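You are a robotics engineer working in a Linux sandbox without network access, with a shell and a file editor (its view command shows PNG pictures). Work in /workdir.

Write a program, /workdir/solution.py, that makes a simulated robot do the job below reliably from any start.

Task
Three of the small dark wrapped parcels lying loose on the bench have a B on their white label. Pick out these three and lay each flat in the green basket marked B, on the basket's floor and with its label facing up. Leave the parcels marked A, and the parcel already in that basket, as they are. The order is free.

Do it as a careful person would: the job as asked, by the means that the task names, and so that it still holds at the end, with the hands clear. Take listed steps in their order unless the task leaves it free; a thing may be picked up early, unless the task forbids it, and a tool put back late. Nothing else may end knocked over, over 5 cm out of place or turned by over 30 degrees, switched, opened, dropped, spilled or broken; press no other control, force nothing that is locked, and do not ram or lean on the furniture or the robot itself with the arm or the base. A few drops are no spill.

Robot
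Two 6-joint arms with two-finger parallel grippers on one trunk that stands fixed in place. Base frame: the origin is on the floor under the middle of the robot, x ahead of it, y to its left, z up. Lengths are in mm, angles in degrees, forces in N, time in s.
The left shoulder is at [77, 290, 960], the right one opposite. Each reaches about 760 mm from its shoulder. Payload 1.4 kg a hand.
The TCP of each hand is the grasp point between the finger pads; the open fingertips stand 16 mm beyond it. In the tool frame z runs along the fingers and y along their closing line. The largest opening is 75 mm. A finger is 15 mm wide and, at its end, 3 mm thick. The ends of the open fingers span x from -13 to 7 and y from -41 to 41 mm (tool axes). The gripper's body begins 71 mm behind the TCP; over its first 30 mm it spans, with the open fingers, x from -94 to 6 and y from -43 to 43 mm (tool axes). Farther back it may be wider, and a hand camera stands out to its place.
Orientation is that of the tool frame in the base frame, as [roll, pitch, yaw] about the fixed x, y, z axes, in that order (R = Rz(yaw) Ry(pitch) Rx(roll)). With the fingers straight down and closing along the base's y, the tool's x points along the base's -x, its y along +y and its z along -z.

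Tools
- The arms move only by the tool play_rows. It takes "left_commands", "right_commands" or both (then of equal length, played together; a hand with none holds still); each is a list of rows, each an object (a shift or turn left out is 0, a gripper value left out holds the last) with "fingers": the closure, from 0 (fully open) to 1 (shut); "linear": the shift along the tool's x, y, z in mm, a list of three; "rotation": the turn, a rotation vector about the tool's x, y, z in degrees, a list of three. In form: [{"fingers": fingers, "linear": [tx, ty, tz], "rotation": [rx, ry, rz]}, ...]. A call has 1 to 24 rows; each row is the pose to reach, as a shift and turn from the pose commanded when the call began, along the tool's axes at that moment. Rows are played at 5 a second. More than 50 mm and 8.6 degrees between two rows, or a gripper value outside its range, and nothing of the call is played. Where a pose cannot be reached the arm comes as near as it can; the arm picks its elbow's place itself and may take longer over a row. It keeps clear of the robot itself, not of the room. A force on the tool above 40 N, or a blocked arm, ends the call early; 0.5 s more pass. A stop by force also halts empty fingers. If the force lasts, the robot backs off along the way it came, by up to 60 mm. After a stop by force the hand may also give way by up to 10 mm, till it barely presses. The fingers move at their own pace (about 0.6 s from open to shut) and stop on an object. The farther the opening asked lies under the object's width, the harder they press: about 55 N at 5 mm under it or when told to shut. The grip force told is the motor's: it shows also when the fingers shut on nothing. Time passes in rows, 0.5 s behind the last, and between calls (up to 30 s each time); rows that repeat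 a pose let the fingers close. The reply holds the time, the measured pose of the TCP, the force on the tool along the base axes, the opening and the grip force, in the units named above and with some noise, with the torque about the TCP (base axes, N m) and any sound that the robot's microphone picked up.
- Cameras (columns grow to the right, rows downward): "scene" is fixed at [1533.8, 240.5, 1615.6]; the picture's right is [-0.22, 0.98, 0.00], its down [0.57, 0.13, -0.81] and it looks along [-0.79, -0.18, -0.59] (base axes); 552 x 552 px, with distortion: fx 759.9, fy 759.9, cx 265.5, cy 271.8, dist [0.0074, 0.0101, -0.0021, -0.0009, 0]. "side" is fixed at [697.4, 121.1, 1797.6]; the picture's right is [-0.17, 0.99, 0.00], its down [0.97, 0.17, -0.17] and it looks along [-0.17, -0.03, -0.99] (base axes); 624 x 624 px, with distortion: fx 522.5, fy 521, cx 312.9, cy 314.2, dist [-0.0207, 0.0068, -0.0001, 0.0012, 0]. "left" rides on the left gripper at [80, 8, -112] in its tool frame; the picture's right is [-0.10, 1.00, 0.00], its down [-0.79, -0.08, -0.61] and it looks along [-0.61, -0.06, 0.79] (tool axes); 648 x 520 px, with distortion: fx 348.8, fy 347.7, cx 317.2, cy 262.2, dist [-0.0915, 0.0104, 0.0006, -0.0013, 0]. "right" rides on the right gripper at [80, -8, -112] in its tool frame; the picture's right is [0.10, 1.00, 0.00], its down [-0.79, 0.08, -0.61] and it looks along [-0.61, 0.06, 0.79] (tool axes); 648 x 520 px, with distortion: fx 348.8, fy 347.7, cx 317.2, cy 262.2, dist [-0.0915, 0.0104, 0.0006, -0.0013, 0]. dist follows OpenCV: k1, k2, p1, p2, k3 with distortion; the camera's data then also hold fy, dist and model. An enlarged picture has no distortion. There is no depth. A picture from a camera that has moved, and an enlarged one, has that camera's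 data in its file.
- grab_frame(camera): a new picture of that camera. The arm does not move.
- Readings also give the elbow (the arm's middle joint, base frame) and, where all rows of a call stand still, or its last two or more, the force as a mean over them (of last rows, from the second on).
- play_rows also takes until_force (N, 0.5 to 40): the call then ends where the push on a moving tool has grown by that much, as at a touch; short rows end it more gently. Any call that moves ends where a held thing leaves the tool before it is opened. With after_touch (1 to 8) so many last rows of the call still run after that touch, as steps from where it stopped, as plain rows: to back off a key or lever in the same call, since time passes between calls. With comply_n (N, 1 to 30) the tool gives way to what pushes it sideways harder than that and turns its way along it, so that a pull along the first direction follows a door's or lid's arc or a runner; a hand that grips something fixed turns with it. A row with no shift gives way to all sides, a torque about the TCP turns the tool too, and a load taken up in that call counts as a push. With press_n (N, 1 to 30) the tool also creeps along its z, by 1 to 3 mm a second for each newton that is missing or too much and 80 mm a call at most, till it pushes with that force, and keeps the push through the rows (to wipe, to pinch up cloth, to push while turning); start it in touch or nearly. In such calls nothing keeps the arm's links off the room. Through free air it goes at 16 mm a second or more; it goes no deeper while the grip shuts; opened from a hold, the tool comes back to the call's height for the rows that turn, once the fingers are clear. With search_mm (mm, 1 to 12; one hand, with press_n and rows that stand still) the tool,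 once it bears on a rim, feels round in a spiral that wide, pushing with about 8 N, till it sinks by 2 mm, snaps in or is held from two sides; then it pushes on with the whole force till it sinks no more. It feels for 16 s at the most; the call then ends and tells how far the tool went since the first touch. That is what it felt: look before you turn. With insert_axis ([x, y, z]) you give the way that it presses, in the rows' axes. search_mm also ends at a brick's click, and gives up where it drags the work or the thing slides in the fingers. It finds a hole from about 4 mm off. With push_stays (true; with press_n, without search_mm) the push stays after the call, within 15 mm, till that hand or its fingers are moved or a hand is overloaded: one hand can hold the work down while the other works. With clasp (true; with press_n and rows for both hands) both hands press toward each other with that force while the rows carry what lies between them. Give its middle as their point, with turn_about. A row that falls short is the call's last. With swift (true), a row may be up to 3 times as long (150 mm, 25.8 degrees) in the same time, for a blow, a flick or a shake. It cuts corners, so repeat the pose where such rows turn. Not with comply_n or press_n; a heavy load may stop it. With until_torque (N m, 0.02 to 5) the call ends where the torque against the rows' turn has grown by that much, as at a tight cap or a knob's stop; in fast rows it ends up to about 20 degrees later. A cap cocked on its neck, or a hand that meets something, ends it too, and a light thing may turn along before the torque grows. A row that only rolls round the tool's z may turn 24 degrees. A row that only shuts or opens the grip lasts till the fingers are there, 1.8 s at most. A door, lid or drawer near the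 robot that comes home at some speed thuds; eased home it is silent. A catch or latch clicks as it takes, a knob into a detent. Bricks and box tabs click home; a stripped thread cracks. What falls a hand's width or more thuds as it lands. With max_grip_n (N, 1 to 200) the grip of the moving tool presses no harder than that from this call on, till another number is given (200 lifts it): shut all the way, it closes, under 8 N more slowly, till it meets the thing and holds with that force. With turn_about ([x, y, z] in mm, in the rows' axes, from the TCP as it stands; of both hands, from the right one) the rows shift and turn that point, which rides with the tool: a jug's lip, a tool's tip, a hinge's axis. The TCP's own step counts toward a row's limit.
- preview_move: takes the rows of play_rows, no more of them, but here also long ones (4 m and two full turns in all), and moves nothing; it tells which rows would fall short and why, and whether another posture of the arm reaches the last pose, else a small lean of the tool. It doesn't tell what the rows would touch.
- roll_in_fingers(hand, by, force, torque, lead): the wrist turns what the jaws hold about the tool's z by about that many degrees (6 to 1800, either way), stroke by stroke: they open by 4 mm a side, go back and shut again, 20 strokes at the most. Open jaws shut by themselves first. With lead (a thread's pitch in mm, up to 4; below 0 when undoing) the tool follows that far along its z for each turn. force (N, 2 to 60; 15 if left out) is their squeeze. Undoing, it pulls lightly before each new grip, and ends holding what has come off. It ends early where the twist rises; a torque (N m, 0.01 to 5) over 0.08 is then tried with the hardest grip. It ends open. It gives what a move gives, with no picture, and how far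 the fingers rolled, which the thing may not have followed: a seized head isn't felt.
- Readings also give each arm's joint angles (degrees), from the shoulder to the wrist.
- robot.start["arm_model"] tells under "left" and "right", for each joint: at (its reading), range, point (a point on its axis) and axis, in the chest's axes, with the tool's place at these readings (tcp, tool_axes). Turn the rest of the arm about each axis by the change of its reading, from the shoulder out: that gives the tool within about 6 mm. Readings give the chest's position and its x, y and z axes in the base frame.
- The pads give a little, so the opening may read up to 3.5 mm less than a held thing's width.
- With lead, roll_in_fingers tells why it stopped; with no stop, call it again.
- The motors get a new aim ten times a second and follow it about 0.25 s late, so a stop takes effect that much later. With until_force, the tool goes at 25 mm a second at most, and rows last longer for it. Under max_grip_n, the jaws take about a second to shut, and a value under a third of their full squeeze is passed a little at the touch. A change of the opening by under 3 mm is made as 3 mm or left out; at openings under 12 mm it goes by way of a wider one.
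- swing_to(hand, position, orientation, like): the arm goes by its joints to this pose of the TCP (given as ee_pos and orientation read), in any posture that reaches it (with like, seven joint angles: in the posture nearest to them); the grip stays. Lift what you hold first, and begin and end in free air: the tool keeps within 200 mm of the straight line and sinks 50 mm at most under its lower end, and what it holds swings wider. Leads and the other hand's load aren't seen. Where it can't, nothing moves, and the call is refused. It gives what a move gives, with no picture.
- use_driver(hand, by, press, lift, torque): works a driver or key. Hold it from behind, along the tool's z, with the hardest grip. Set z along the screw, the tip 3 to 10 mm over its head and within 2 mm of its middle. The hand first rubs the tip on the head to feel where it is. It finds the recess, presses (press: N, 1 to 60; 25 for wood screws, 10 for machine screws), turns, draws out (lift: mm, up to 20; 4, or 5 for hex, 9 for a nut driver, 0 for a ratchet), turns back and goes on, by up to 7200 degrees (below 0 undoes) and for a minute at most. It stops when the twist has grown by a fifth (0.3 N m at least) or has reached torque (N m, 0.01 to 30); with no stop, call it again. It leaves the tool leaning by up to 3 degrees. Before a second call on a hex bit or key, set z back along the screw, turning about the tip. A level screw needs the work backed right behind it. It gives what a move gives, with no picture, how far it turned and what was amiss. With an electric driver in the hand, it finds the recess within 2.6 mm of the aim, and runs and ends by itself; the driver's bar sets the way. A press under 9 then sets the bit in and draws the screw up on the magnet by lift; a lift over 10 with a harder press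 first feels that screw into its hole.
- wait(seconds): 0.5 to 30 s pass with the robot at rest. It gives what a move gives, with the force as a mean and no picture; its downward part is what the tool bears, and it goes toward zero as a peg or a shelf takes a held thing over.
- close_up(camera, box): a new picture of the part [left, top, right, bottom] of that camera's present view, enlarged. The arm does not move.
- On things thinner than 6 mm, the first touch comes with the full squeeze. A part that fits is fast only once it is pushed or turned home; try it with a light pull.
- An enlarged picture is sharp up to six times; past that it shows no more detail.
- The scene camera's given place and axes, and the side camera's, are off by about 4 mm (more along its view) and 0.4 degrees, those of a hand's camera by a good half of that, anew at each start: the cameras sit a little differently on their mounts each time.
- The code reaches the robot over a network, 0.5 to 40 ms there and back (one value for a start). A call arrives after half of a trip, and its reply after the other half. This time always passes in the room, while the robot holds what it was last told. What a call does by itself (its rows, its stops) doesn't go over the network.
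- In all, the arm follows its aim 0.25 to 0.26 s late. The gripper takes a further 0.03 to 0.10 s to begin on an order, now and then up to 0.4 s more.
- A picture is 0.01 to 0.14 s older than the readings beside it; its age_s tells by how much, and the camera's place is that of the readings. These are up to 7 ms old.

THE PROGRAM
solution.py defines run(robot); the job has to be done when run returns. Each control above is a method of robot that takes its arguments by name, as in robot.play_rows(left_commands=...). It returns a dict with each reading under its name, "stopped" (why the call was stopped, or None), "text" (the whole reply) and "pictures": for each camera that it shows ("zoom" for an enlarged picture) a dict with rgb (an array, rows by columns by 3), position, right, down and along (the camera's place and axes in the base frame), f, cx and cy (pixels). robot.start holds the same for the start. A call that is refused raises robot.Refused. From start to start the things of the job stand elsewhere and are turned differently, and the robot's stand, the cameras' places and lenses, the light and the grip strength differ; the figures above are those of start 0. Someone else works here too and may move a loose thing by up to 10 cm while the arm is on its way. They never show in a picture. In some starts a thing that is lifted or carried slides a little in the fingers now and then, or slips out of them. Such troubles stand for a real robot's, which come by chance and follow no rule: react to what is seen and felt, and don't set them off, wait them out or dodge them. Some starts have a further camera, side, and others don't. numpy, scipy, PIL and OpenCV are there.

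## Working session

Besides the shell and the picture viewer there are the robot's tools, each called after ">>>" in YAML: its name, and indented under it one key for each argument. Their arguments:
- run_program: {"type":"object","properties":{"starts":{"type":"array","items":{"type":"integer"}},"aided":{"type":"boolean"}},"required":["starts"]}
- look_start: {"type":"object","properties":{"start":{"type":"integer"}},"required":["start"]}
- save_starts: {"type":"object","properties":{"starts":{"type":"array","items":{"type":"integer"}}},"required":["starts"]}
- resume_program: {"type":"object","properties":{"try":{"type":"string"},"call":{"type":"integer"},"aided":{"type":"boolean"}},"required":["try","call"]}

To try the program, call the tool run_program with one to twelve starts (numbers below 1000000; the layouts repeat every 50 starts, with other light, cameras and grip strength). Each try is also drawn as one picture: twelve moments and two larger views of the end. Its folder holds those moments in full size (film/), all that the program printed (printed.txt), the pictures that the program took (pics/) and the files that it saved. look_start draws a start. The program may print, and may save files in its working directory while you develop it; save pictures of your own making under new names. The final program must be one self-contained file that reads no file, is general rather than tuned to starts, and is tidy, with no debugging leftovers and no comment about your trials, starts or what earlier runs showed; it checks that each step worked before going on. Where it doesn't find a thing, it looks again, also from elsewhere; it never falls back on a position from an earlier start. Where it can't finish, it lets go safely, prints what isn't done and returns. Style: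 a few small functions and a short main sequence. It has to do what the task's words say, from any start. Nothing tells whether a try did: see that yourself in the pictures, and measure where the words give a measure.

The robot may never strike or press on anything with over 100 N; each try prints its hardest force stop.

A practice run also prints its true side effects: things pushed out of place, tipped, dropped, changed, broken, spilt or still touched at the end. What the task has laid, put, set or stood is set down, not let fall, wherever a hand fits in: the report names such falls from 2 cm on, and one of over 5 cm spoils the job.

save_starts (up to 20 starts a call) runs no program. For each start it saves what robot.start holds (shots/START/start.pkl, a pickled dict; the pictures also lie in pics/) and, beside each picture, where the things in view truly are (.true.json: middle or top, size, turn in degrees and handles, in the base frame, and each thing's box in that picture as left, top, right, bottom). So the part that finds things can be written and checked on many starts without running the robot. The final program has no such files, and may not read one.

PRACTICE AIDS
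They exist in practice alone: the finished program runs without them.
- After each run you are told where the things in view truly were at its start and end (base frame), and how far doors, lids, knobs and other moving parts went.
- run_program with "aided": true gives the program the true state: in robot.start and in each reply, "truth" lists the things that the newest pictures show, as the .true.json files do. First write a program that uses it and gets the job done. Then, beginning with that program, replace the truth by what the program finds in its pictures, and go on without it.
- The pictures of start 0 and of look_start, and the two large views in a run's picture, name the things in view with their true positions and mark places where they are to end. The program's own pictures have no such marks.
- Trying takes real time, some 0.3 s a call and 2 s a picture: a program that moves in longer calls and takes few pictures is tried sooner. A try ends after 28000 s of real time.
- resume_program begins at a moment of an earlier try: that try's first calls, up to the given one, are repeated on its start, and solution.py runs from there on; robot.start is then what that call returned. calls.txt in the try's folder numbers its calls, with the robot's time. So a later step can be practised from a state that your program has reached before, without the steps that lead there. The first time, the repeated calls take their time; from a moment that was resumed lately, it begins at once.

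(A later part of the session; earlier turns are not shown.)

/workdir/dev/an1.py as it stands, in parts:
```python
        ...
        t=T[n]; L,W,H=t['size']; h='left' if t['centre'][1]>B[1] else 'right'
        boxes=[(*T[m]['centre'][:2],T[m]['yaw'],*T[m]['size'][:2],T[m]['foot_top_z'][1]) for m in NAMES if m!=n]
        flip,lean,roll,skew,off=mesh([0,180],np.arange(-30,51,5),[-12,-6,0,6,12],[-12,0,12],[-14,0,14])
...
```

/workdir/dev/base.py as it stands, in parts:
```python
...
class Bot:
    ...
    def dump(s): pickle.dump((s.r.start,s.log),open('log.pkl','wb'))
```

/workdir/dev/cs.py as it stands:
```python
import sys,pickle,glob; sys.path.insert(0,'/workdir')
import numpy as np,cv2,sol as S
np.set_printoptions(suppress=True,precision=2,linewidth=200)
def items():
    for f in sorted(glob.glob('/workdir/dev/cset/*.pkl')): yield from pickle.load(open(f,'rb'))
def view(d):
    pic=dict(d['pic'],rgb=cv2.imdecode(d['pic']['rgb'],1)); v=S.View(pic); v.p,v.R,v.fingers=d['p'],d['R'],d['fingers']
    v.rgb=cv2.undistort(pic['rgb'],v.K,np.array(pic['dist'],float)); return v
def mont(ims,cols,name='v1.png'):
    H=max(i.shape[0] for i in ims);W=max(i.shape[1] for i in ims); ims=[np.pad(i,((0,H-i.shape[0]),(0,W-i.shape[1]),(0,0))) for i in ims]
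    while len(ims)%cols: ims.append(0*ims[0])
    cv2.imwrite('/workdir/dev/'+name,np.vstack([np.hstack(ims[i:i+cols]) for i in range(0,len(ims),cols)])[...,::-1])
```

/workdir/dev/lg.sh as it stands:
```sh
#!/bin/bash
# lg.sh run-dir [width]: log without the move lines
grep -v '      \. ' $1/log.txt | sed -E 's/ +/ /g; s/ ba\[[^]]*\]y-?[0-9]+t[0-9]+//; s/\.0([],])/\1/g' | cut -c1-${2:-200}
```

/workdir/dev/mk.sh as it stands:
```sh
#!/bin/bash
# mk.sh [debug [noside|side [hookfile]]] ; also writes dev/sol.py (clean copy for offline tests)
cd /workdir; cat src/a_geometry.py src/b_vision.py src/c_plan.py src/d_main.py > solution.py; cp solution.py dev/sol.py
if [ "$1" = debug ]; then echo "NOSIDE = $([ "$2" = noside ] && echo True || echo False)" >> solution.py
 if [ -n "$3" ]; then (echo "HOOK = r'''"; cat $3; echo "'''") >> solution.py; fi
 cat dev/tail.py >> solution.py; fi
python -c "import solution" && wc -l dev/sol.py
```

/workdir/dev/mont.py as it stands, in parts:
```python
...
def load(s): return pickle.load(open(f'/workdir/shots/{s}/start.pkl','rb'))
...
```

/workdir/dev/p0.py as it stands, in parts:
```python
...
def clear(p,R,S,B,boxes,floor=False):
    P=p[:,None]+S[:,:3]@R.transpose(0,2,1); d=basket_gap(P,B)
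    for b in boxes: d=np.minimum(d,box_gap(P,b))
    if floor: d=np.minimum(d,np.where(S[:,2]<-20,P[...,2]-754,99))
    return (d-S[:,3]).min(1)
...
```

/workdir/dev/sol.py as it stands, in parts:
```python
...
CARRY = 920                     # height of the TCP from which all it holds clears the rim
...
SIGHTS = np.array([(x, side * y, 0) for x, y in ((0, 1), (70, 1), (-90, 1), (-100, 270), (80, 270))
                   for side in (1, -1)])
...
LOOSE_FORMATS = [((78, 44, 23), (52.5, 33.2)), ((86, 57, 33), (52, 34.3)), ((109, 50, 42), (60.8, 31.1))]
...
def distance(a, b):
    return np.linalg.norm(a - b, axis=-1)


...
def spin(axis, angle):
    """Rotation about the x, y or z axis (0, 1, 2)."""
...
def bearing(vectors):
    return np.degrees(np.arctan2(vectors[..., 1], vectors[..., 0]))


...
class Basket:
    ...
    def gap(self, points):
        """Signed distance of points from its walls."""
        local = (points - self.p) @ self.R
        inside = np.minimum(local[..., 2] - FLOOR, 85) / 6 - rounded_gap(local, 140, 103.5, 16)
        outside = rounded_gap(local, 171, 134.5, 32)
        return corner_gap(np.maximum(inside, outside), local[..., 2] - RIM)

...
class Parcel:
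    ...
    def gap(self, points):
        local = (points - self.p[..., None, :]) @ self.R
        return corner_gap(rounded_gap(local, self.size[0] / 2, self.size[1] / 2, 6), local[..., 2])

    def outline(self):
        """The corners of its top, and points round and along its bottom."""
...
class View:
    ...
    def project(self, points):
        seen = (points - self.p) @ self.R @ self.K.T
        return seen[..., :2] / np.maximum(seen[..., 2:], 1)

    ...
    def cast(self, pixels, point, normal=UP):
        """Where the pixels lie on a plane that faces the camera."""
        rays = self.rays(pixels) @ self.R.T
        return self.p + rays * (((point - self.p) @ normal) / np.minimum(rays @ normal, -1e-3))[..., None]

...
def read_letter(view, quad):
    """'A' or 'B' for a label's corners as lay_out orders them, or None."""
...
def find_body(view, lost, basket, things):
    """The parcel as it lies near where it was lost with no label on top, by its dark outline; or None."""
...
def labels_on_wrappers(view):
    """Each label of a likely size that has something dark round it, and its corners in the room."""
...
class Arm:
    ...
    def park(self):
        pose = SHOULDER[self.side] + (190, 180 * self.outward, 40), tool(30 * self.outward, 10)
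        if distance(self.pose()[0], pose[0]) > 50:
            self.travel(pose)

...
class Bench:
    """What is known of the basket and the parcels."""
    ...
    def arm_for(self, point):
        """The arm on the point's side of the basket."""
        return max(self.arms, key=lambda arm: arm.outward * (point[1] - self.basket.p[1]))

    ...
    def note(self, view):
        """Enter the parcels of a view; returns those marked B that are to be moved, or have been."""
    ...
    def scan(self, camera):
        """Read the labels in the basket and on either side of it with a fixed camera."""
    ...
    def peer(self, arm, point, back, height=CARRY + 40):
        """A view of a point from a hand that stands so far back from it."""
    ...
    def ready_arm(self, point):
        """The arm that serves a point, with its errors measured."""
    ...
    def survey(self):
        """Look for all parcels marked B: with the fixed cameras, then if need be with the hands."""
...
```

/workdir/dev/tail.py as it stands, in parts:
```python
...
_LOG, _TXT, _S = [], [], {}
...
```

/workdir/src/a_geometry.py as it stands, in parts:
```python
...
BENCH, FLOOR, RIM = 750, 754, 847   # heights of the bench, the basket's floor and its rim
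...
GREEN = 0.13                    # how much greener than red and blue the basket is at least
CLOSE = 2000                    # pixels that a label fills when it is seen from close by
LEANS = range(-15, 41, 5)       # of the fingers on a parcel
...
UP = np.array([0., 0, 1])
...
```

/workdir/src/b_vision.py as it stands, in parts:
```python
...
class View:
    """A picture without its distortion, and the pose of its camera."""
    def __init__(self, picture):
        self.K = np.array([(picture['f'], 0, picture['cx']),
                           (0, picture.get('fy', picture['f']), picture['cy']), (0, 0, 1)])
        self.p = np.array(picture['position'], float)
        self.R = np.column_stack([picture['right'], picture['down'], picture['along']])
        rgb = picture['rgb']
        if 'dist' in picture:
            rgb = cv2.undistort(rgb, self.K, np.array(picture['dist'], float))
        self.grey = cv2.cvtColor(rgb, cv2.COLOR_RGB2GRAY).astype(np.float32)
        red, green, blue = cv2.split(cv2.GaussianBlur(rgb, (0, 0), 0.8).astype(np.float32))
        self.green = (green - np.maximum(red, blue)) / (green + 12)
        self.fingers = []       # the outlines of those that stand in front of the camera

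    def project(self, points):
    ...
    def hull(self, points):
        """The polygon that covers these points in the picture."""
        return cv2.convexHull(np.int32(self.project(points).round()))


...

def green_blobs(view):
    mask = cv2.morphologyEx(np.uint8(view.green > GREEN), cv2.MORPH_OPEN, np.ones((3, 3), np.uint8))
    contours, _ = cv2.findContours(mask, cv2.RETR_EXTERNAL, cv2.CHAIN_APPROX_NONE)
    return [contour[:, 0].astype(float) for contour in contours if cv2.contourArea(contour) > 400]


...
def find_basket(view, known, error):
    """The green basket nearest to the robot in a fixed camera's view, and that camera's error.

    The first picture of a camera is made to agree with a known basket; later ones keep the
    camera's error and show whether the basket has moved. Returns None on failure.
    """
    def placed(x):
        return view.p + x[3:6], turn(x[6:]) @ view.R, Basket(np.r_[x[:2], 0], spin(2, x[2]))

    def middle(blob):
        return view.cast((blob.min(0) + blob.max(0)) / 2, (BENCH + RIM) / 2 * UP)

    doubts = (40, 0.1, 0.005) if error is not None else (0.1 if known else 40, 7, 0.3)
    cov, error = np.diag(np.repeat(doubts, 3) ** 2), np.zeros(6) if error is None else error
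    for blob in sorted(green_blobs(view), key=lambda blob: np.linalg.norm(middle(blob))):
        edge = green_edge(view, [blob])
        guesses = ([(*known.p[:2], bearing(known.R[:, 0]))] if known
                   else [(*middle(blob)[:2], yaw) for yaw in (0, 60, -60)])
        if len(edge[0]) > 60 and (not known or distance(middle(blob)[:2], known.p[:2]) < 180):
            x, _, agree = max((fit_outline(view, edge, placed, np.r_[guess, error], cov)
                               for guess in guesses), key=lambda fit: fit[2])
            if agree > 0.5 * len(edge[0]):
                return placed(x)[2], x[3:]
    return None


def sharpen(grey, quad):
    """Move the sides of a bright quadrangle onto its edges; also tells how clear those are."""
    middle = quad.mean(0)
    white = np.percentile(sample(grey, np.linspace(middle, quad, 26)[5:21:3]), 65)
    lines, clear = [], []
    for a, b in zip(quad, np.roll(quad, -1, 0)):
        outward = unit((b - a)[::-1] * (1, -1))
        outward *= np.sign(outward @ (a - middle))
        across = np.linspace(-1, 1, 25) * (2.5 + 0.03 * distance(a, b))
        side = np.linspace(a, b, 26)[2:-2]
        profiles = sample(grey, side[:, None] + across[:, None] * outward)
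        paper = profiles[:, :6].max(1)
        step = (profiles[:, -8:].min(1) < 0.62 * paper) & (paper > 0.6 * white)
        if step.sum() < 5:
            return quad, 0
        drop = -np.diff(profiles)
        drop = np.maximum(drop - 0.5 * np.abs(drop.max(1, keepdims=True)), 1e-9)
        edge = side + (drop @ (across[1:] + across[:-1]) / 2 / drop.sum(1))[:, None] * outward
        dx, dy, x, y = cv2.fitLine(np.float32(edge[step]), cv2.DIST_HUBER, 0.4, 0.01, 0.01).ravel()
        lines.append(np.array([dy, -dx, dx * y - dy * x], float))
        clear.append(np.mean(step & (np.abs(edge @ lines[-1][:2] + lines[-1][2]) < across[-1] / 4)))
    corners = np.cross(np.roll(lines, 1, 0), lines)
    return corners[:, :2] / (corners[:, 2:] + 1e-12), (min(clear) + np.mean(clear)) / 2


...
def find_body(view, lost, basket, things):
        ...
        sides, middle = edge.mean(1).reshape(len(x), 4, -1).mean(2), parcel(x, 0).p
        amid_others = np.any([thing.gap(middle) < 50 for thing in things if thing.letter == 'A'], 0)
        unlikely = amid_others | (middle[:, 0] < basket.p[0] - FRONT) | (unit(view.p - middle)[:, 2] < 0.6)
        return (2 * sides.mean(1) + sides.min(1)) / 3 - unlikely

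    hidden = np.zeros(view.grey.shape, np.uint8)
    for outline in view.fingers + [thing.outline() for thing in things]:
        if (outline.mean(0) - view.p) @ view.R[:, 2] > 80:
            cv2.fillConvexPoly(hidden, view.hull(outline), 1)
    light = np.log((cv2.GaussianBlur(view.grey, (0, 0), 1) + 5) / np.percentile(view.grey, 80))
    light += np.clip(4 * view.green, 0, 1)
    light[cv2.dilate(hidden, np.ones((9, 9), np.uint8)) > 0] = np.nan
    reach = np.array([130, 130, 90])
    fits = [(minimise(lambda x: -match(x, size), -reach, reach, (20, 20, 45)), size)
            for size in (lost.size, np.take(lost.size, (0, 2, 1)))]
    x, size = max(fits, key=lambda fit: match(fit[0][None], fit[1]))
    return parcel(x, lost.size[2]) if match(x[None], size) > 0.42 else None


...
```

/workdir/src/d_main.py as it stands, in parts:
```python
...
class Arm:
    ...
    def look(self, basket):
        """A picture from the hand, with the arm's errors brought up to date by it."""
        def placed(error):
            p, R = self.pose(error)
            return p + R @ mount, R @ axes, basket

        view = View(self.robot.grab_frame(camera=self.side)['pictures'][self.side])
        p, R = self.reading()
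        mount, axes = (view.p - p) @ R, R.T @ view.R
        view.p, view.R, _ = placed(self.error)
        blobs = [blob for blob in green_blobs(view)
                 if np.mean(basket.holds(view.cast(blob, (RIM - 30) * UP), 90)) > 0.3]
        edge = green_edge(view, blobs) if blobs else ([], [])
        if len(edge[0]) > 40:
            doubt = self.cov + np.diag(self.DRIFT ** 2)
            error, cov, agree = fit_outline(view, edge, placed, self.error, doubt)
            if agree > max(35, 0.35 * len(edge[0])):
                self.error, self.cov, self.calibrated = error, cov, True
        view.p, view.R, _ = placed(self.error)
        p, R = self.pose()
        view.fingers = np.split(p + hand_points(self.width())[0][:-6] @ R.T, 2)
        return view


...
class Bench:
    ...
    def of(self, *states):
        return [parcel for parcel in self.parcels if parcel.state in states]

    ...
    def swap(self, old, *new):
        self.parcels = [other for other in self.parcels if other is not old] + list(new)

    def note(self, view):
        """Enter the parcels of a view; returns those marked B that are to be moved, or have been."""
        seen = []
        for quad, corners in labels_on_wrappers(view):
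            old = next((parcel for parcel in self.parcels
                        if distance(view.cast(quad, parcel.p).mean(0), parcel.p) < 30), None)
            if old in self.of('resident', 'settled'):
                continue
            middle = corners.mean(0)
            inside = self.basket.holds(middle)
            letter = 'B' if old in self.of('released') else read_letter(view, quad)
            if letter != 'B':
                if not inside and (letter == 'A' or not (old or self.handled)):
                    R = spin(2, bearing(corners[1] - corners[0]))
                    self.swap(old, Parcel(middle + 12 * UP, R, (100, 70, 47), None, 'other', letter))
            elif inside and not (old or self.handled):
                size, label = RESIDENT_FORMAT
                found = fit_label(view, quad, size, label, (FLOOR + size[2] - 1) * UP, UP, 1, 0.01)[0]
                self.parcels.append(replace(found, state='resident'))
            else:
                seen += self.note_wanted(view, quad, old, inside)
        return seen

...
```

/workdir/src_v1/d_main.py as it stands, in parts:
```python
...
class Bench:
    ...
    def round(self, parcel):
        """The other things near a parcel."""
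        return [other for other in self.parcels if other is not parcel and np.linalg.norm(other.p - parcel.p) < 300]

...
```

View /workdir/dev/v1.png

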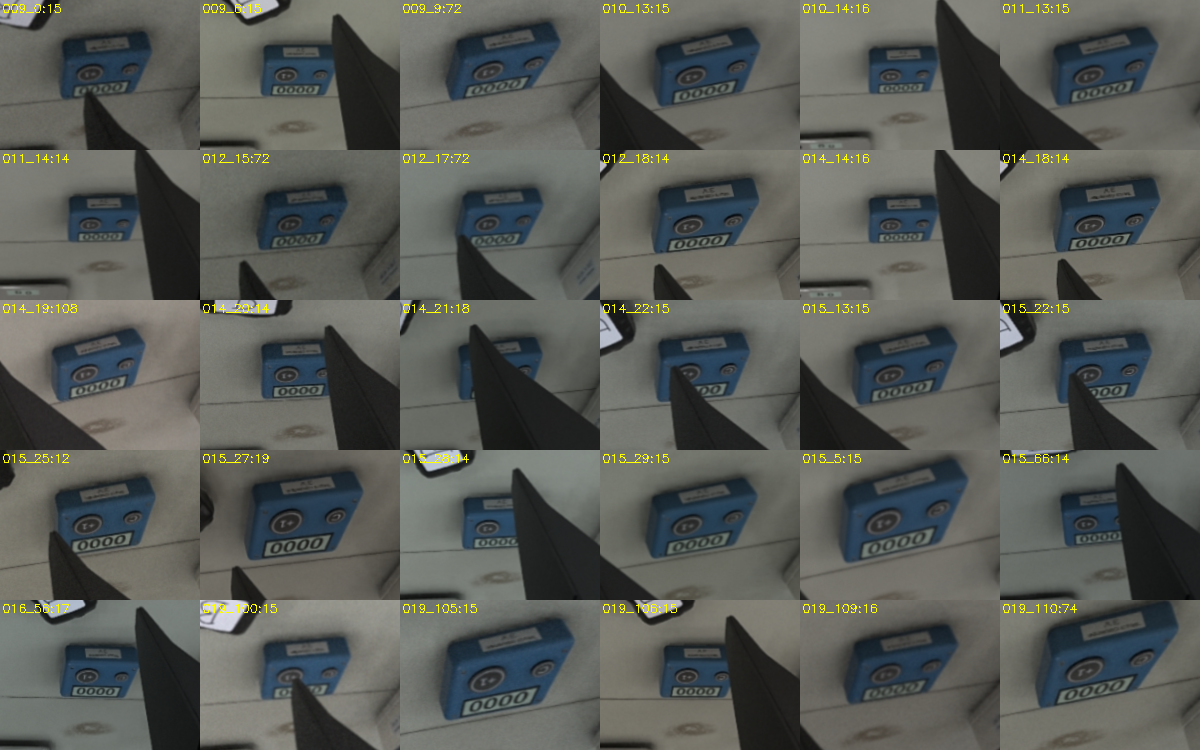

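```bash
cd /workdir/dev && cat > t_c2.py <<'E'
from cs import *
R=[]
for d in items():
    v=view(d); r,g,b=cv2.split(cv2.GaussianBlur(v.rgb,(0,0),.8).astype(np.float32)); blue=(b-r)/(b+12)
    for th in (.25,.3,.35):
        m=cv2.morphologyEx(np.uint8((blue>th)&(b>g)),cv2.MORPH_OPEN,np.ones((3,3),np.uint8))
        for c in cv2.findContours(m,cv2.RETR_EXTERNAL,cv2.CHAIN_APPROX_NONE)[0]:
            if cv2.contourArea(c)>400:
                q=v.cast(c[:,0].mean(0),775*S.UP)[:2]-d['B']; R.append((th,*q,cv2.contourArea(c)))
R=np.array(R)
for th in (.25,.3,.35):
    r=R[R[:,0]==th]; on=np.linalg.norm(r[:,1:3]-(170,410),axis=1)<70
    print(th,on.sum(),np.median(r[on,1:],0),'others',(~on).sum()); o=r[~on]; o=o[(o[:,1]<330)&(abs(o[:,2])<600)]; print(o[:20,1:].T)
E
OMP_NUM_THREADS=1 python t_c2.py
```

```text
0.25 277 [ 157.39  408.84 1571.5 ] others 67
[[ 284.24   89.07   58.25  -80.73 -202.7  -224.78  -78.5  -204.8  -225.41  280.6    83.69   55.12    4.8   -83.45 -198.6  -223.97]
 [-138.69   16.29  285.29  242.76  166.95  128.54  244.17  163.86  123.32 -128.92   16.24  285.25  -52.34  283.44  186.49  148.42]
 [1983.    472.5   688.5  1459.    438.   1784.5  1367.5   514.5  1915.   1919.5   658.5   595.5   461.    518.5  1242.   1442.  ]]
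0.3 271 [ 157.79  408.83 1414.5 ] others 16
[]
0.35 263 [ 157.6   408.79 1289.  ] others 9
[]
```

```bash
cd /workdir/dev && ls ../shots | tr '\n' ' '; cat > t_c3.py <<'E'
from cs import *
import json
for s in range(30):
    T={}
    for f in glob.glob(f'/workdir/shots/{s}/pics/*.true.json'):
        d=json.load(open(f))
        for t in (d if isinstance(d,list) else d['things']): T[t['name']+str(t['centre'])]=t
    B=[t for t in T.values() if t['name']=='basket' and t['centre'][0]<700]
    if not B: print(s,'no basket'); continue
    B=np.array(B[0]['centre'][:2]); C=S.Parcel(np.r_[B+(165,410),780],np.eye(3),(75,85,30))
    o=[]
    for t in T.values():
        if 'parcel' in t['name']:
            p=S.Parcel(np.r_[t['centre'][:2],780],S.spin(2,t['yaw']),t['size']); o.append(f"{t['size'][0]:.0f}:{(p.p[:2]-B).astype(int)} g{C.gap(p.outline()).min():.0f}")
    print(s,B,*o)
E
python t_c3.py
```

```text
0 1 10 11 12 13 14 15 16 17 18 19 2 20 21 22 23 24 25 26 27 28 29 3 4 5 50 51 52 53 54 55 56 57 58 59 6 7 8 9 0 [640. -20.] 78:[-129  363] g214 86:[ 56 317] g40 109:[-160 -317] g710
1 [590. -20.] 78:[-183  285] g279 86:[-51 269] g160 109:[ -29 -207] g538 131:[85 36] g267
2 [540. -20.] 78:[-96 231] g225 86:[-35 350] g130 109:[ -88 -304] g678 131:[85 36] g267
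3 [640.  30.] 78:[-142  366] g249 86:[ 55 203] g134 109:[-103 -259] g614
4 [640.  30.] 78:[-186  336] g295 86:[-44 228] g177 109:[-153 -220] g596
5 [540. -70.] 78:[-172  335] g273 86:[112 243] g98 109:[ -50 -292] g626 131:[85 36] g267 96:[ 125 -293] g632Traceback (most recent call last):
  File "/workdir/dev/t_c3.py", line 14, in <module>
    p=S.Parcel(np.r_[t['centre'][:2],780],S.spin(2,t['yaw']),t['size']); o.append(f"{t['size'][0]:.0f}:{(p.p[:2]-B).astype(int)} g{C.gap(p.outline()).min():.0f}")
                                                   ~^^^^^^^
KeyError: 'yaw'
```

```bash
cd /workdir/dev && sed -i "s/if 'parcel' in t\['name'\]:/if 'parcel' in t['name'] and 'yaw' in t and t['size'][0] in (78,86,109):/" t_c3.py && python t_c3.py
```

```text
0 [640. -20.] 78:[-129  363] g214 86:[ 56 317] g40 109:[-160 -317] g710
1 [590. -20.] 78:[-183  285] g279 86:[-51 269] g160 109:[ -29 -207] g538
2 [540. -20.] 78:[-96 231] g225 86:[-35 350] g130 109:[ -88 -304] g678
3 [640.  30.] 78:[-142  366] g249 86:[ 55 203] g134 109:[-103 -259] g614
4 [640.  30.] 78:[-186  336] g295 86:[-44 228] g177 109:[-153 -220] g596
5 [540. -70.] 78:[-172  335] g273 86:[112 243] g98 109:[ -50 -292] g626
6 [540.  30.] 78:[-162  250] g274 86:[ 35 347] g51 109:[ -95 -297] g648
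7 [640. -70.] 78:[-131  173] g284 86:[-30 202] g185 109:[-179 -283] g673
8 [640. -70.] 78:[-195  306] g287 86:[-55 243] g173 109:[ -85 -339] g686
9 [640. -20.] 78:[-105  329] g214 86:[ 55 227] g110 109:[ -70 -337] g676
10 [640. -70.] 78:[-151  250] g262 86:[110 243] g79 109:[ -21 -246] g574
11 [640. -70.] 78:[-113  192] g259 86:[-12 351] g112 109:[-119 -221] g581
12 [540.  30.] 78:[-93 266] g203 86:[-32 365] g116 109:[-191 -268] g656
13 [540. -70.] 78:[-156  191] g304 86:[ 34 243] g108 109:[-145 -233] g603
14 [590. -20.] 78:[-189  219] g321 86:[-18 352] g105 109:[ -17 -318] g648
15 [590.  30.] 78:[-160  233] g277 86:[-75 211] g209 109:[ -99 -284] g643
16 [590. -70.] 78:[-126  330] g225 86:[ 26 357] g73 109:[ -46 -232] g581
17 [590.  30.] 78:[-169  196] g312 86:[-45 189] g210 109:[ -60 -361] g698
18 [640. -20.] 78:[-72 241] g201 86:[ 76 291] g66 109:[-142 -297] g665
19 [540. -70.] 78:[-85 303] g183 86:[105 181] g160 109:[ -29 -305] g634
20 [540. -20.] 78:[-174  332] g262 86:[ 47 353] g48 109:[-119 -218] g579
21 [540. -20.] 78:[-77 226] g215 86:[ 46 303] g66 109:[-169 -258] g648
22 [540. -20.] 78:[-176  230] g301 86:[ 83 306] g28 109:[ -27 -193] g533
23 [640. -70.] 78:[-151  356] g241 86:[-16 325] g109 109:[ -46 -249] g583
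24 [590. -20.] 78:[-191  187] g331 86:[-46 285] g167 109:[-142 -311] g698
25 [540. -70.] 78:[-192  316] g288 86:[ 76 288] g47 109:[-110 -300] g652
26 [540. -20.] 78:[-94 215] g237 86:[-23 336] g117 109:[ -32 -194] g533
27 [540. -20.] 78:[-178  260] g285 86:[132 292] g29 109:[-108 -357] g705
28 [540. -20.] 78:[-44 201] g199 86:[ 31 338] g60 109:[  12 -173] g521
29 [540. -20.] 78:[-136  254] g253 86:[ 54 226] g112 109:[ -62 -209] g553
```

```bash
cd /workdir && python - <<'E'
import re
def sub(f,a,b):
    s=open(f).read(); assert s.count(a)==1,(f,a,s.count(a)); open(f,'w').write(s.replace(a,b))
sub('src/a_geometry.py',"CLOSE = 2000 ","BLUE = 0.33                     # how much bluer than red the counter on the bench is at least\nCLOSE = 2000 ")
sub('src/b_vision.py',"""/ (green + 12)
""","""/ (green + 12)
        self.blue = (blue - red) / (blue + 12) * (blue > green)
""")
sub('src/b_vision.py','''def green_blobs(view):
    mask = cv2.morphologyEx(np.uint8(view.green > GREEN), cv2.MORPH_OPEN''','''def blobs_in(mask):
    mask = cv2.morphologyEx(np.uint8(mask), cv2.MORPH_OPEN''')
sub('src/b_vision.py',"sorted(green_blobs(view), key","sorted(blobs_in(view.green > GREEN), key")
sub('src/d_main.py',"in green_blobs(view)","in blobs_in(view.green > GREEN)")
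sub('src/b_vision.py','''def sharpen(grey, quad):''','''def find_counters(view):
    """Each blue box, as a thing to keep clear of; it stands where its outlines at two heights overlap."""
    for blob in blobs_in(view.blue > BLUE):
        low, high = (cv2.convexHull(np.float32(view.cast(blob, z * UP)[:, :2])) for z in (BENCH, BENCH + 30))
        area, foot = cv2.intersectConvexConvex(low, high)
        if 2500 < area < 10000:
            middle, size, yaw = cv2.minAreaRect(foot)
            yield Parcel(np.r_[middle, BENCH + 35], spin(2, yaw), (*size, 35), None, 'other', None, area)


def sharpen(grey, quad):''')
sub('src/b_vision.py','''            cv2.fillConvexPoly(hidden, view.hull(outline), 1)
''','''            cv2.fillConvexPoly(hidden, view.hull(outline), 1)
    for blob in blobs_in(view.blue > BLUE):
        cv2.fillConvexPoly(hidden, cv2.convexHull(np.int32(blob)), 1)
''')
E
cd dev; ./mk.sh; cat > t_c4.py <<'E'
from cs import *
R=[]
for d in items():
    v=view(d)
    for t in S.find_counters(v):
        o=t.outline()[:4,:2]-d['B']; R.append((*(t.p[:2]-d['B']),*o.min(0),*o.max(0),t.pixels))
R=np.array(R); on=np.linalg.norm(R[:,:2]-(170,410),axis=1)<70
print(on.sum(),(~on).sum()); print(np.percentile(R[on],(0,5,25,50,75,95,100),axis=0)); print(R[~on])
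R=[]
for s in range(30):
    st=pickle.load(open(f'/workdir/shots/{s}/start.pkl','rb'))
    for c in('scene','side'):
        if c in st['pictures']:
            v=S.View(st['pictures'][c]); print(s,c,[(t.p[:2].round(),int(t.pixels)) for t in S.find_counters(v)],end='; ')
E
OMP_NUM_THREADS=1 python t_c4.py
```

```text
1268 dev/sol.py
140 0
[[ 155.43  399.49  128.43  356.42  180.58  431.96 2514.37]
 [ 166.16  407.31  138.21  370.41  189.31  442.55 2607.48]
 [ 172.39  411.35  144.35  373.53  200.45  449.07 3629.61]
 [ 174.64  412.7   146.38  375.32  203.06  450.74 4183.02]
 [ 176.65  414.43  148.63  376.68  205.44  452.13 4389.79]
 [ 181.26  416.58  154.05  379.1   211.03  454.95 4701.77]
 [ 190.59  430.31  161.43  395.52  219.75  466.92 5167.03]]
[]
0 scene [(array([827., 388.]), 4710)]; 0 side [(array([820., 390.]), 4714)]; 1 scene []; 1 side [(array([764., 398.]), 3678)]; 2 scene []; 2 side [(array([721., 396.]), 3794)]; 3 scene []; 3 side [(array([824., 441.]), 5127)]; 4 scene []; 4 side []; 5 scene [(array([711., 337.]), 4968)]; 5 side [(array([711., 336.]), 4906)]; 6 scene [(array([718., 430.]), 4399)]; 6 side []; 7 scene []; 7 side [(array([815., 340.]), 4714)]; 8 scene [(array([809., 327.]), 2542)]; 8 side [(array([815., 336.]), 4919)]; 9 scene [(array([805., 389.]), 4649)]; 9 side [(array([819., 391.]), 4701)]; 10 scene []; 10 side [(array([808., 342.]), 5124)]; 11 scene [(array([805., 336.]), 4835)]; 11 side [(array([818., 333.]), 5395)]; 12 scene []; 12 side [(array([715., 439.]), 5026)]; 13 scene []; 13 side [(array([718., 346.]), 4716)]; 14 scene []; 14 side [(array([767., 386.]), 4226)]; 15 scene []; 15 side [(array([746., 432.]), 2901)]; 16 scene [(array([760., 347.]), 3108)]; 16 side [(array([771., 345.]), 4855)]; 17 scene []; 17 side [(array([767., 441.]),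 4402)]; 18 scene [(array([814., 392.]), 4808)]; 18 side []; 19 scene []; 19 side [(array([720., 339.]), 5248)]; 20 scene [(array([712., 384.]), 4545)]; 20 side [(array([713., 390.]), 4821)]; 21 scene []; 21 side []; 22 scene []; 22 side [(array([717., 390.]), 5461)]; 23 scene []; 23 side [(array([814., 339.]), 4911)]; 24 scene [(array([761., 382.]), 3119)]; 24 side [(array([761., 386.]), 4571)]; 25 scene [(array([716., 337.]), 3169)]; 25 side [(array([720., 340.]), 5570)]; 26 scene [(array([717., 390.]), 4897)]; 26 side [(array([712., 383.]), 2778)]; 27 scene [(array([714., 392.]), 4456)]; 27 side [(array([721., 388.]), 5116)]; 28 scene []; 28 side [(array([718., 384.]), 5280)]; 29 scene []; 29 side [(array([714., 387.]), 4736)]; 
```

```bash
cd /workdir && python - <<'E'
def sub(f,a,b):
    s=open(f).read(); assert s.count(a)==1,(f,a,s.count(a)); open(f,'w').write(s.replace(a,b))
sub('src/d_main.py','''        seen = []
        for quad, corners in labels_on_wrappers(view):''','''        seen = []
        for counter in find_counters(view):
            old = next((thing for thing in self.of('other') if distance(thing.p, counter.p) < 50), None)
            if not old or counter.pixels > old.pixels:
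                self.swap(old, counter)
        for quad, corners in labels_on_wrappers(view):''')
sub('src/d_main.py','"""Enter the parcels of a view; returns those marked B that are to be moved, or have been."""','"""Enter the things of a view; returns the parcels marked B that are to be moved, or have been."""')
E
cd dev; ./mk.sh; cat > t_c5.py <<'E'
# false matches of find_body over all hand views
from cs import *
part=int(sys.argv[1]); rng=np.random.default_rng(part); R=[]; ims=[]
for i,d in enumerate(items()):
    if i%2!=part: continue
    v=view(d); B=d['B']; off=np.r_[B-d['Bt'],0]; basket=S.Basket(np.r_[B,0],S.spin(2,90))
    if len(d['known'])<3: continue
    things=[S.Parcel(np.array([*t['centre'][:2],t['foot_top_z'][1]])+off,S.spin(2,t.get('yaw',0)),*S.LOOSE_FORMATS[k]) for k,t in d['known'].items()]+[S.Parcel(np.r_[B+(85,36),802],S.spin(2,90),(131,71,48),state='resident')]
    things+=[S.Parcel(co.mean(0)+12*S.UP,S.spin(2,S.bearing(co[1]-co[0])),(100,70,47),None,'other','A') for q,co in S.labels_on_wrappers(v) if S.read_letter(v,q)=='A']
    c=v.cast(np.array([324+rng.uniform(-200,200),rng.uniform(100,300)]),780*S.UP); k=rng.integers(3)
    if abs(c[1]-B[1])>600: continue
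    f=S.find_body(v,S.Parcel(c,np.eye(3),*S.LOOSE_FORMATS[k]),basket,things); R.append(f is not None)
    if f:
        print(d['run'],d['call'],k,(f.p[:2]-B).round(),flush=True); im=(255*(v.rgb/255)**.7).astype(np.uint8); cv2.polylines(im,[v.hull(f.outline())],True,(255,0,0))
        im=cv2.getRectSubPix(im,(200,150),tuple(map(float,v.project(f.p)))); cv2.putText(im,d['run'][:3]+'_'+d['run'][9:]+':%d %s'%(d['call'],(f.p[:2]-B).round()),(2,12),0,.35,(255,255,0)); ims.append(im)
print(len(R),sum(R)); pickle.dump(ims,open(f'c5_{part}.pkl','wb'))
E
export OMP_NUM_THREADS=1; (timeout 560 python t_c5.py 0 > o1.txt 2>&1 & timeout 560 python t_c5.py 1 > o2.txt 2>&1; wait); cat o1.txt o2.txt
```

```text
1272 dev/sol.py
012_start17 69 0 [  51. -411.]
012_start18 76 0 [  70. -382.]
015_start29 10 1 [  61. -395.]
015_start54 72 0 [-118.  549.]
020_start117 7 0 [  60. -409.]
020_start118 91 0 [-91. 517.]
278 6
009_start0 99 0 [-91. 523.]
009_start3 19 0 [-112.  555.]
015_start26 15 0 [-84. 526.]
015_start29 20 0 [  50. -412.]
019_start110 94 0 [-99. 518.]
276 5
```

```bash
cd /workdir/dev && python - <<'E'
from cs import *
ims=pickle.load(open('c5_0.pkl','rb'))+pickle.load(open('c5_1.pkl','rb'))
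mont([cv2.resize(i,None,fx=1.5,fy=1.5) for i in ims],4)
E
```

```text
(no output)
```

View /workdir/dev/v1.png

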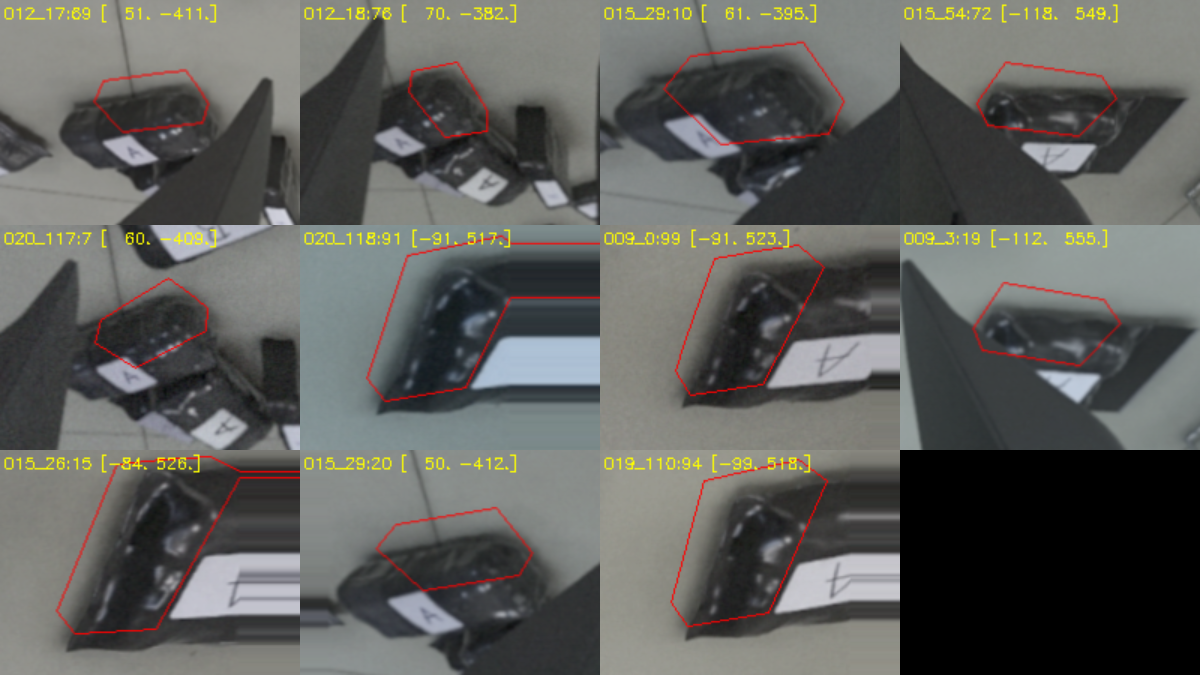

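```bash
cd /workdir/dev && python - <<'E'
import glob,re,numpy as np
C=[];n=0
for f in sorted(glob.glob('../runs/0[12]*/log.txt')):
    if f<'../runs/019': continue
    l=[l for l in open(f) if ' survey B' in l]
    if not l: continue
    l=l[min(1,len(l)-1)]; n+=1
    B=np.array([float(x) for x in l.split('B[')[1].split(']')[0].split()]); o=eval(l.split('others ')[1].split('|')[0])
    for p in o:
        p=p-B
        for c in C:
            if np.linalg.norm(c[0]-p)<30: c.append(p); break
        else: C.append([p])
print(n)
for c in sorted(C,key=lambda c:-len(c)): print(np.mean(c,0).round(),len(c))
E
cat > t_c6.py <<'E'
from cs import *
C=[]
for d in items():
    v=view(d)
    for q,co in S.labels_on_wrappers(v):
        p=co.mean(0)[:2]-d['B']; L=S.read_letter(v,q)
        if L=='B' or (abs(p[0])<130 and abs(p[1])<170): continue
        for c in C:
            if np.linalg.norm(c[0][0]-p)<40: c.append((p,L)); break
        else: C.append([(p,L)])
for c in sorted(C,key=lambda c:-len(c)): print(np.mean([p for p,_ in c],0).round(),len(c),sum(L=='A' for _,L in c))
E
OMP_NUM_THREADS=1 timeout 560 python t_c6.py
```

```text
54
[ 235. -224.] 37
[  98. -433.] 35
[ 202. -288.] 34
[ 184. -357.] 24
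[-77. 566.] 19
[ 168. -577.] 19
[ 378. -282.] 17
[ 132. -338.] 12
[ 146. -368.] 7
[ 446. -436.] 3
[242. -80.] 1
[104. 400.] 1
[-176. -404.] 1
[ 160. -392.] 1
[234.  33.] 1
[ 248. -319.] 1
[ 179. -426.] 1
[ 154. -453.] 1
[ 235. -224.] 134 1
[ 199. -287.] 111 2
[ 100. -433.] 92 46
[ 183. -357.] 86 75
[-79. 567.] 63 55
[ 380. -280.] 60 0
[ 165. -575.] 38 24
[ 449. -436.] 7 0
[ 79. 298.] 7 0
[103. 247.] 5 0
[-72. 220.] 3 0
[  -8. -338.] 3 0
[-197. -407.] 3 0
[252. -35.] 2 0
[216.  25.] 2 0
[314.  23.] 2 0
[107. 401.] 2 0
[ 409. -426.] 2 0
[ -21. -270.] 1 0
[-103.  255.] 1 0
[-171.  235.] 1 0
[ -79. -355.] 1 0
[-118.  314.] 1 0
[-17. 357.] 1 0
[ -91. -299.] 1 0
[377. 251.] 1 0
[ 182. -423.] 1 0
[-160. -226.] 1 0
[-62. 297.] 1 0
[136. -48.] 1 0
[ 257. -313.] 1 0
[ 527. 1021.] 1 0
[243. -81.] 1 0
[ 177. -289.] 1 1
[310. 748.] 1 0
```

```bash
cd /workdir; dev/lg.sh runs/023*169* 260 | grep -v ' note $' | cut -c1-200 | sed -E 's/err\[[^]]*\]//' | head -120
```

```text
 4 6 note <loose 86 [646.6 107. 782.9] y180 t0 m0.6> 
 5 6 note <loose 109 [ 511.9 -378.5 789.2] y109 t0 m0.9> 
 6 6 note <loose 86 [646.6 106.9 782.9] y180 t0 m0.6> <loose 78 [457.7 224.8 772.1] y64 t0 m2.6> 
 8 10 look right d[-8.5 -3.9 7.9]  agree (147, 157) 
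 10 13 look right d[ 2.5 -2.4 -0.4]  agree (80, 91) 
 10 13 note <loose 109 [ 511.5 -380.9 793.1] y108 t0 m1.0> 
 13 19 look left d[-1.9 -2.1 -1.7]  agree (140, 147) 
 15 21 look left d[0.1 2.2 0.1]  agree (94, 98) 
 15 21 note <loose 86 [646.3 107.5 783.4] y-0 t0 m1.0> 
 17 24 look left d[-1.3 -1.2 0.4]  agree (85, 92) 
 17 24 note <loose 86 [644. 108.1 784.1] y-0 t0 m0.9> <loose 78 [455.4 226.2 773.2] y65 t0 m2.3> 
 17 24 survey B[541. -73.8] <resident 131 [620.5 -43.9 800.6] y89 t0> <loose 109 [ 511.5 -380.9 793.1] y108 t0 m1.0> <loose 86 [644. 108.1 784.1] y-0 t0 m0.9> <loose 78 [455.4 226.2 773.2] y65 t0 m2.3
 20 29 look right d[ 0.8 -0.8 -0. ]  agree (78, 92) 
 20 29 note <loose 109 [ 513.4 -380.6 793. ] y108 t0 m0.8> 
 20 29 plan_layout cost 1.2 grasp 0.2 [ 511.2 -374.2 780.5] [-71.6 10. 0. ] open 75.0 slot [-26.3 -39.6 3.3 9.6 1.6] [5s]
 26 40 look right d[0. 0. 0.]  agree None 
 26 40 locate <loose 109 [ 514. -382.1 799.1] y109 t1> 
 29 46 plan_lift [-5.2 -1.7 96.4] x -33 
 31 49 pick 8 [455, 233, 762]y-114t0 9 [645, 111, 767]y-1t0 11[510, -374, 892]y-72t10 11[688, -425, 779]y-143t18 11[732, -464, 763]y-133t0 8 [792, -284, 761]y-56t0 8 [933, -342, 763]y-145t0 [24s]
 33 52 look right d[ -0.2 -1.2 -10.2]  agree (114, 131) 
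 33 52 locate <loose 109 [ 517.2 -121.7 936.5] y1 t15> 
 33 52 check_hold was [ -9.7 -0. -14. ] -170 now [-12.1 0. -11.1] -172 
 41 61 place [ 506.7 -114.8 779. ] <released 109 [ 514.8 -113.5 796. ] y3 t0> 8 [455, 233, 762]y-114t0 9 [645, 111, 767]y-1t0 11[510, -110, 775]y2t0 8 [792, -284, 761]y-56t0 11[688, -425, 779]y-143t18
 41 61 handle_next [63s]
 46 69 note <loose 86 [646.6 107. 782.8] y180 t0 m0.6> <settled 109 [ 512. -113.6 794.3] y-178 t0 m0.8> 
 46 69 survey B[541. -73.8] <resident 131 [620.5 -43.9 800.6] y89 t0> <loose 78 [455.4 226.2 773.2] y65 t0 m2.3> <loose 86 [646.6 107. 782.8] y180 t0 m0.6> <settled 109 [ 512. -113.6 794.3] y-178 t0 m
 48 72 look left d[-0. 0.7 0.4]  agree (81, 86) 
 48 72 note <loose 86 [644.5 107.3 784.2] y-0 t0 m1.2> <loose 78 [455.7 225.8 773.6] y65 t0 m2.2> 
 48 72 plan_layout cost 1.2 grasp 0.3 [452.6 219.4 773.7] [64.6 15. 0. ] open 70.0 slot [ 1.8 49.4 -89.3 15.3 14.3] 
 53 82 look left d[0. 0. 0.]  agree None 
 53 82 locate <loose 78 [454.5 225.8 773.8] y66 t2> 
 56 86 plan_lift [ 11. 1.2 110.9] x -80 
 58 90 pick 8 [463, 231, 898]y-114t4 9 [645, 111, 767]y-1t0 11[510, -110, 775]y2t0 [22s]
 62 100 DROP 2 [-50.8 297.4 905. ] 8 [547, 76, 786]y111t64 9 [645, 111, 767]y-1t0 11[510, -110, 775]y2t0
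 62 100 !! handle_next the parcel slipped out 8 [547, 76, 786]y111t64 9 [645, 111, 767]y-1t0 11[510, -110, 775]y2t0
 66 104 note <loose 86 [646.7 106.9 783. ] y180 t0 m0.7> <settled 109 [ 512. -113.7 794.3] y-178 t0 m0.9> 
 68 104 note <loose 86 [646.6 106.9 782.9] y180 t0 m0.7> 
 72 104 note <loose 86 [646.6 108.1 782.7] y179 t0 m0.7> 
 75 114 look left d[ 0.5 1.1 -2.5]  agree (154, 167) 
 75 114 note <loose 86 [643. 106.7 785. ] y-1 t0 m1.1> 
 78 123 look right d[-1.6 1.2 1.8]  agree (180, 186) 
 81 131 look left d[-0.3 -1. 0.3]  agree (139, 156) 
 84 140 look right d[ 0.1 1.1 -1.1]  agree (150, 154) 
 87 149 look left d[0.2 0.5 0.2]  agree (161, 163) 
 87 149 note <loose 86 [641.8 107.2 785.1] y-0 t0 m1.2> 
 90 157 look right d[-0.7 -0.6 2.2]  agree (177, 182) 
 93 163 look left d[ 0.1 -0.4 1.9]  agree (101, 105) 
 96 167 look right d[ 0.5 -0. 2.7]  agree (100, 110) 
 99 172 look left d[0.1 0.1 0.7]  agree (67, 79) 
 99 172 note <loose 86 [645.6 108.5 785. ] y-0 t0 m1.3> 
 102 179 look right d[-1. -0.7 -1.7]  agree (87, 101) 
 102 179 survey B[541. -73.8] <resident 131 [620.5 -43.9 800.6] y89 t0> <settled 109 [ 512. -113.7 794.3] y-178 t0 m0.9> <loose 86 [645.6 108.5 785. ] y-0 t0 m1.3> others [(737, -362), (779, -298), (6
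 105 185 look left d[ 0. 0.5 -0.1]  agree (60, 68) 
 105 185 note <loose 86 [645.6 108.3 784.6] y-0 t0 m1.3> <loose 109 [548. 78.3 783.8] y126 t35 m9.2> 
 107 187 look left d[ 1.8 1.1 -1.7]  agree (124, 135) 
 109 188 look left d[-0.5 -0.6 -0.5]  agree (70, 80) 
 109 188 note <loose 86 [644.9 107.2 784.3] y-1 t0 m0.8> 
 111 190 look left d[1.2 0.5 0.1]  agree (115, 129) 
 111 190 note <loose 86 [649.8 105.5 780.1] y-5 t0 m5.3> 
 111 190 !! handle_next a parcel is not where it was 8 [547, 76, 786]y111t64 9 [645, 111, 767]y-1t0 11[510, -110, 775]y2t0
 114 194 note <loose 86 [646.6 107. 782.9] y180 t0 m0.6> 
 116 194 note <loose 86 [646.5 106.9 782.8] y179 t0 m0.5> 
 120 194 note <loose 86 [646.6 108.1 782.8] y179 t0 m0.9> 
 122 201 look left d[-2.3 -0.8 -0.2]  agree (159, 168) 
 122 201 note <loose 86 [643. 106.8 785. ] y-1 t0 m1.3> 
 125 210 look right d[ 0.5 -0.5 -3.4]  agree (182, 191) 
 128 218 look left d[-0.2 -0.7 0.4]  agree (138, 149) 
 131 228 look right d[ 0.2 0.2 -0.7]  agree (145, 154) 
 134 236 look left d[-0.3 0.8 0. ]  agree (160, 164) 
 134 236 note <loose 86 [642.2 107.5 785.6] y-0 t0 m1.3> 
 137 244 look right d[ 0.3 -0.5 1.6]  agree (176, 184) 
 140 250 look left d[-0.1 -0.4 1.8]  agree (96, 102) 
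 143 254 look right d[0.3 1.2 2.6]  agree (101, 111) 
 146 260 look left d[-0.2 -0.3 0.4]  agree (68, 84) 
 146 260 note <loose 86 [644.7 108.8 785.1] y-0 t0 m1.3> 
 149 266 look right d[-0.9 -0.2 -1.8]  agree (89, 101) 
 149 266 survey B[541. -73.8] <resident 131 [620.5 -43.9 800.6] y89 t0> <settled 109 [ 512. -113.7 794.3] y-178 t0 m0.9> <loose 86 [644.7 108.8 785.1] y-0 t0 m1.3> others [(737, -362), (779, -298), (6
 152 272 look left d[0.2 0.4 0.3]  agree (60, 72) 
 152 272 note <loose 86 [645.4 108.8 785.3] y-0 t0 m1.5> <loose 109 [548. 78.8 784.3] y126 t35 m9.2> 
 154 274 look left d[ 2.2 0.9 -1.9]  agree (129, 140) 
 156 276 look left d[-0.3 -0.4 -0.4]  agree (71, 81) 
 156 276 note <loose 86 [645.5 107.3 784.3] y-1 t0 m0.9> 
 158 277 look left d[ 0.7 0.9 -0.4]  agree (118, 129) 
 158 277 note <loose 86 [648.6 106.3 781.4] y-3 t0 m3.3> 
 158 277 !! handle_next a parcel is not where it was 8 [547, 76, 786]y111t64 9 [645, 111, 767]y-1t0 11[510, -110, 775]y2t0
 161 281 note <loose 86 [646.6 106.9 782.8] y180 t0 m0.6> 
 163 281 note <loose 86 [646.6 107. 782.8] y179 t0 m0.5> 
 167 281 note <loose 86 [646.6 108.1 782.5] y180 t0 m0.4> 
 169 288 look left d[-1.4 -0.5 -0.2]  agree (157, 164) 
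 169 288 note <loose 86 [642.9 106.8 785.7] y-1 t0 m1.3> 
 172 296 look right d[ 0.8 -0.8 -3.1]  agree (181, 189) 
 175 305 look left d[-0.6 -1.5 -0.1]  agree (138, 150) 
 178 315 look right d[ 0.1 0.9 -0.8]  agree (147, 154) 
 181 323 look left d[-0.9 0.4 0.1]  agree (157, 161) 
 181 323 note <loose 86 [642.3 107.5 785.6] y-0 t0 m1.2> 
 184 331 look right d[ 0.3 -1.1 1.7]  agree (180, 187) 
 187 337 look left d[-0.3 -0.2 1.7]  agree (96, 103) 
 190 341 look right d[0.4 1.6 2.5]  agree (101, 108) 
 193 347 look left d[0.2 0.4 0.8]  agree (66, 85) 
 193 347 note <loose 86 [646.3 108.5 785.2] y-0 t0 m1.4> 
 196 353 look right d[-1.1 -0.3 -2.5]  agree (89, 99) 
 196 353 survey B[541. -73.8] <resident 131 [620.5 -43.9 800.6] y89 t0> <settled 109 [ 512. -113.7 794.3] y-178 t0 m0.9> <loose 86 [646.3 108.5 785.2] y-0 t0 m1.4> others [(737, -362), (779, -298), (6
 199 359 look left d[-0. 0.3 -0. ]  agree (57, 66) 
 199 359 note <loose 109 [550.1 76.8 781.8] y126 t36 m9.9> <loose 86 [646.4 108.4 784.7] y-1 t0 m1.3> 
 201 361 look left d[ 1.1 -0.6 -2.4]  agree (128, 134) 
 203 363 look left d[0.2 0.8 0. ]  agree (71, 87) 
 203 363 note <loose 86 [645.4 107.1 784.2] y-1 t0 m1.1> 
 205 365 look left d[ 0.9 0.7 -0.6]  agree (118, 130) 
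 205 365 note <loose 86 [652.7 104.4 777.9] y-6 t0 m7.8> 
 205 365 !! handle_next a parcel is not where it was 8 [547, 76, 786]y111t64 9 [645, 111, 767]y-1t0 11[510, -110, 775]y2t0
 208 369 note <loose 86 [646.7 106.9 783. ] y180 t0 m0.7> 
 210 369 note <loose 86 [646.6 106.9 782.9] y180 t0 m0.6> 
 214 369 note <loose 86 [646.6 108.1 782.4] y180 t0 m0.4> 
 216 375 look left d[-2. -1. -0.1]  agree (158, 165) 
 216 375 note <loose 86 [643.2 106.9 785.4] y-0 t0 m1.2> 
 219 384 look right d[ 0.8 -0.6 -2.4]  agree (182, 188) 
 222 393 look left d[ 0.3 -0.4 0.6]  agree (138, 148) 
 225 402 look right d[ 0. 1.3 -1.1]  agree (148, 156) 
 228 411 look left d[-0.7 0.8 -0.6]  agree (154, 160) 
 228 411 note <loose 86 [642.4 107.6 785.6] y-0 t0 m1.2> 
```

```bash
cd /workdir; cat > dev/h6.py <<'E'
# test harness: looks for a tumbled parcel where there is none
def run(robot):
    bench = Bench(robot); bench.survey(); out = []
    for camera in bench.camera_errors:
        keep = bench.all_seen; bench.all_seen = lambda: False
        for arm in bench.arms: arm.park()
        bench.scan(camera); bench.all_seen = keep
    bench.handled.append(bench.of('loose')[0])
    for point in bench.basket.p + SIGHTS[6:]: bench.note(bench.peer(bench.ready_arm(point), point, 120))
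    for site in ((55, -405), (126, -293), (-180, -405), (-91, 520), (175, 410)):
        p = bench.basket.p + (*site, 775)
        for back in (50, 130, 10):
            view = bench.peer(bench.ready_arm(p), p, back, CARRY); bench.note(view)
            out.append(dict(pic=_LOG[-1][2]['pictures'][bench.arm_for(p).side], p=view.p, R=view.R, fingers=view.fingers, B=bench.basket.p, site=site, back=back, things=[t.__dict__ for t in bench.parcels]))
            found = [find_body(view, Parcel(p, np.eye(3), *f), bench.basket, bench.parcels) for f in LOOSE_FORMATS]
            if any(found): print(site, back, [(f.size[0], *(f.p - bench.basket.p)[:2].round().tolist()) for f in found if f])
    print([(t.letter, *(t.p - bench.basket.p)[:2].round().tolist()) for t in bench.of('other')])
    pickle.dump(out, open('probe.pkl', 'wb')); _LOG.clear()
E
dev/mk.sh debug noside dev/h6.py
```

```text
1272 dev/sol.py
```

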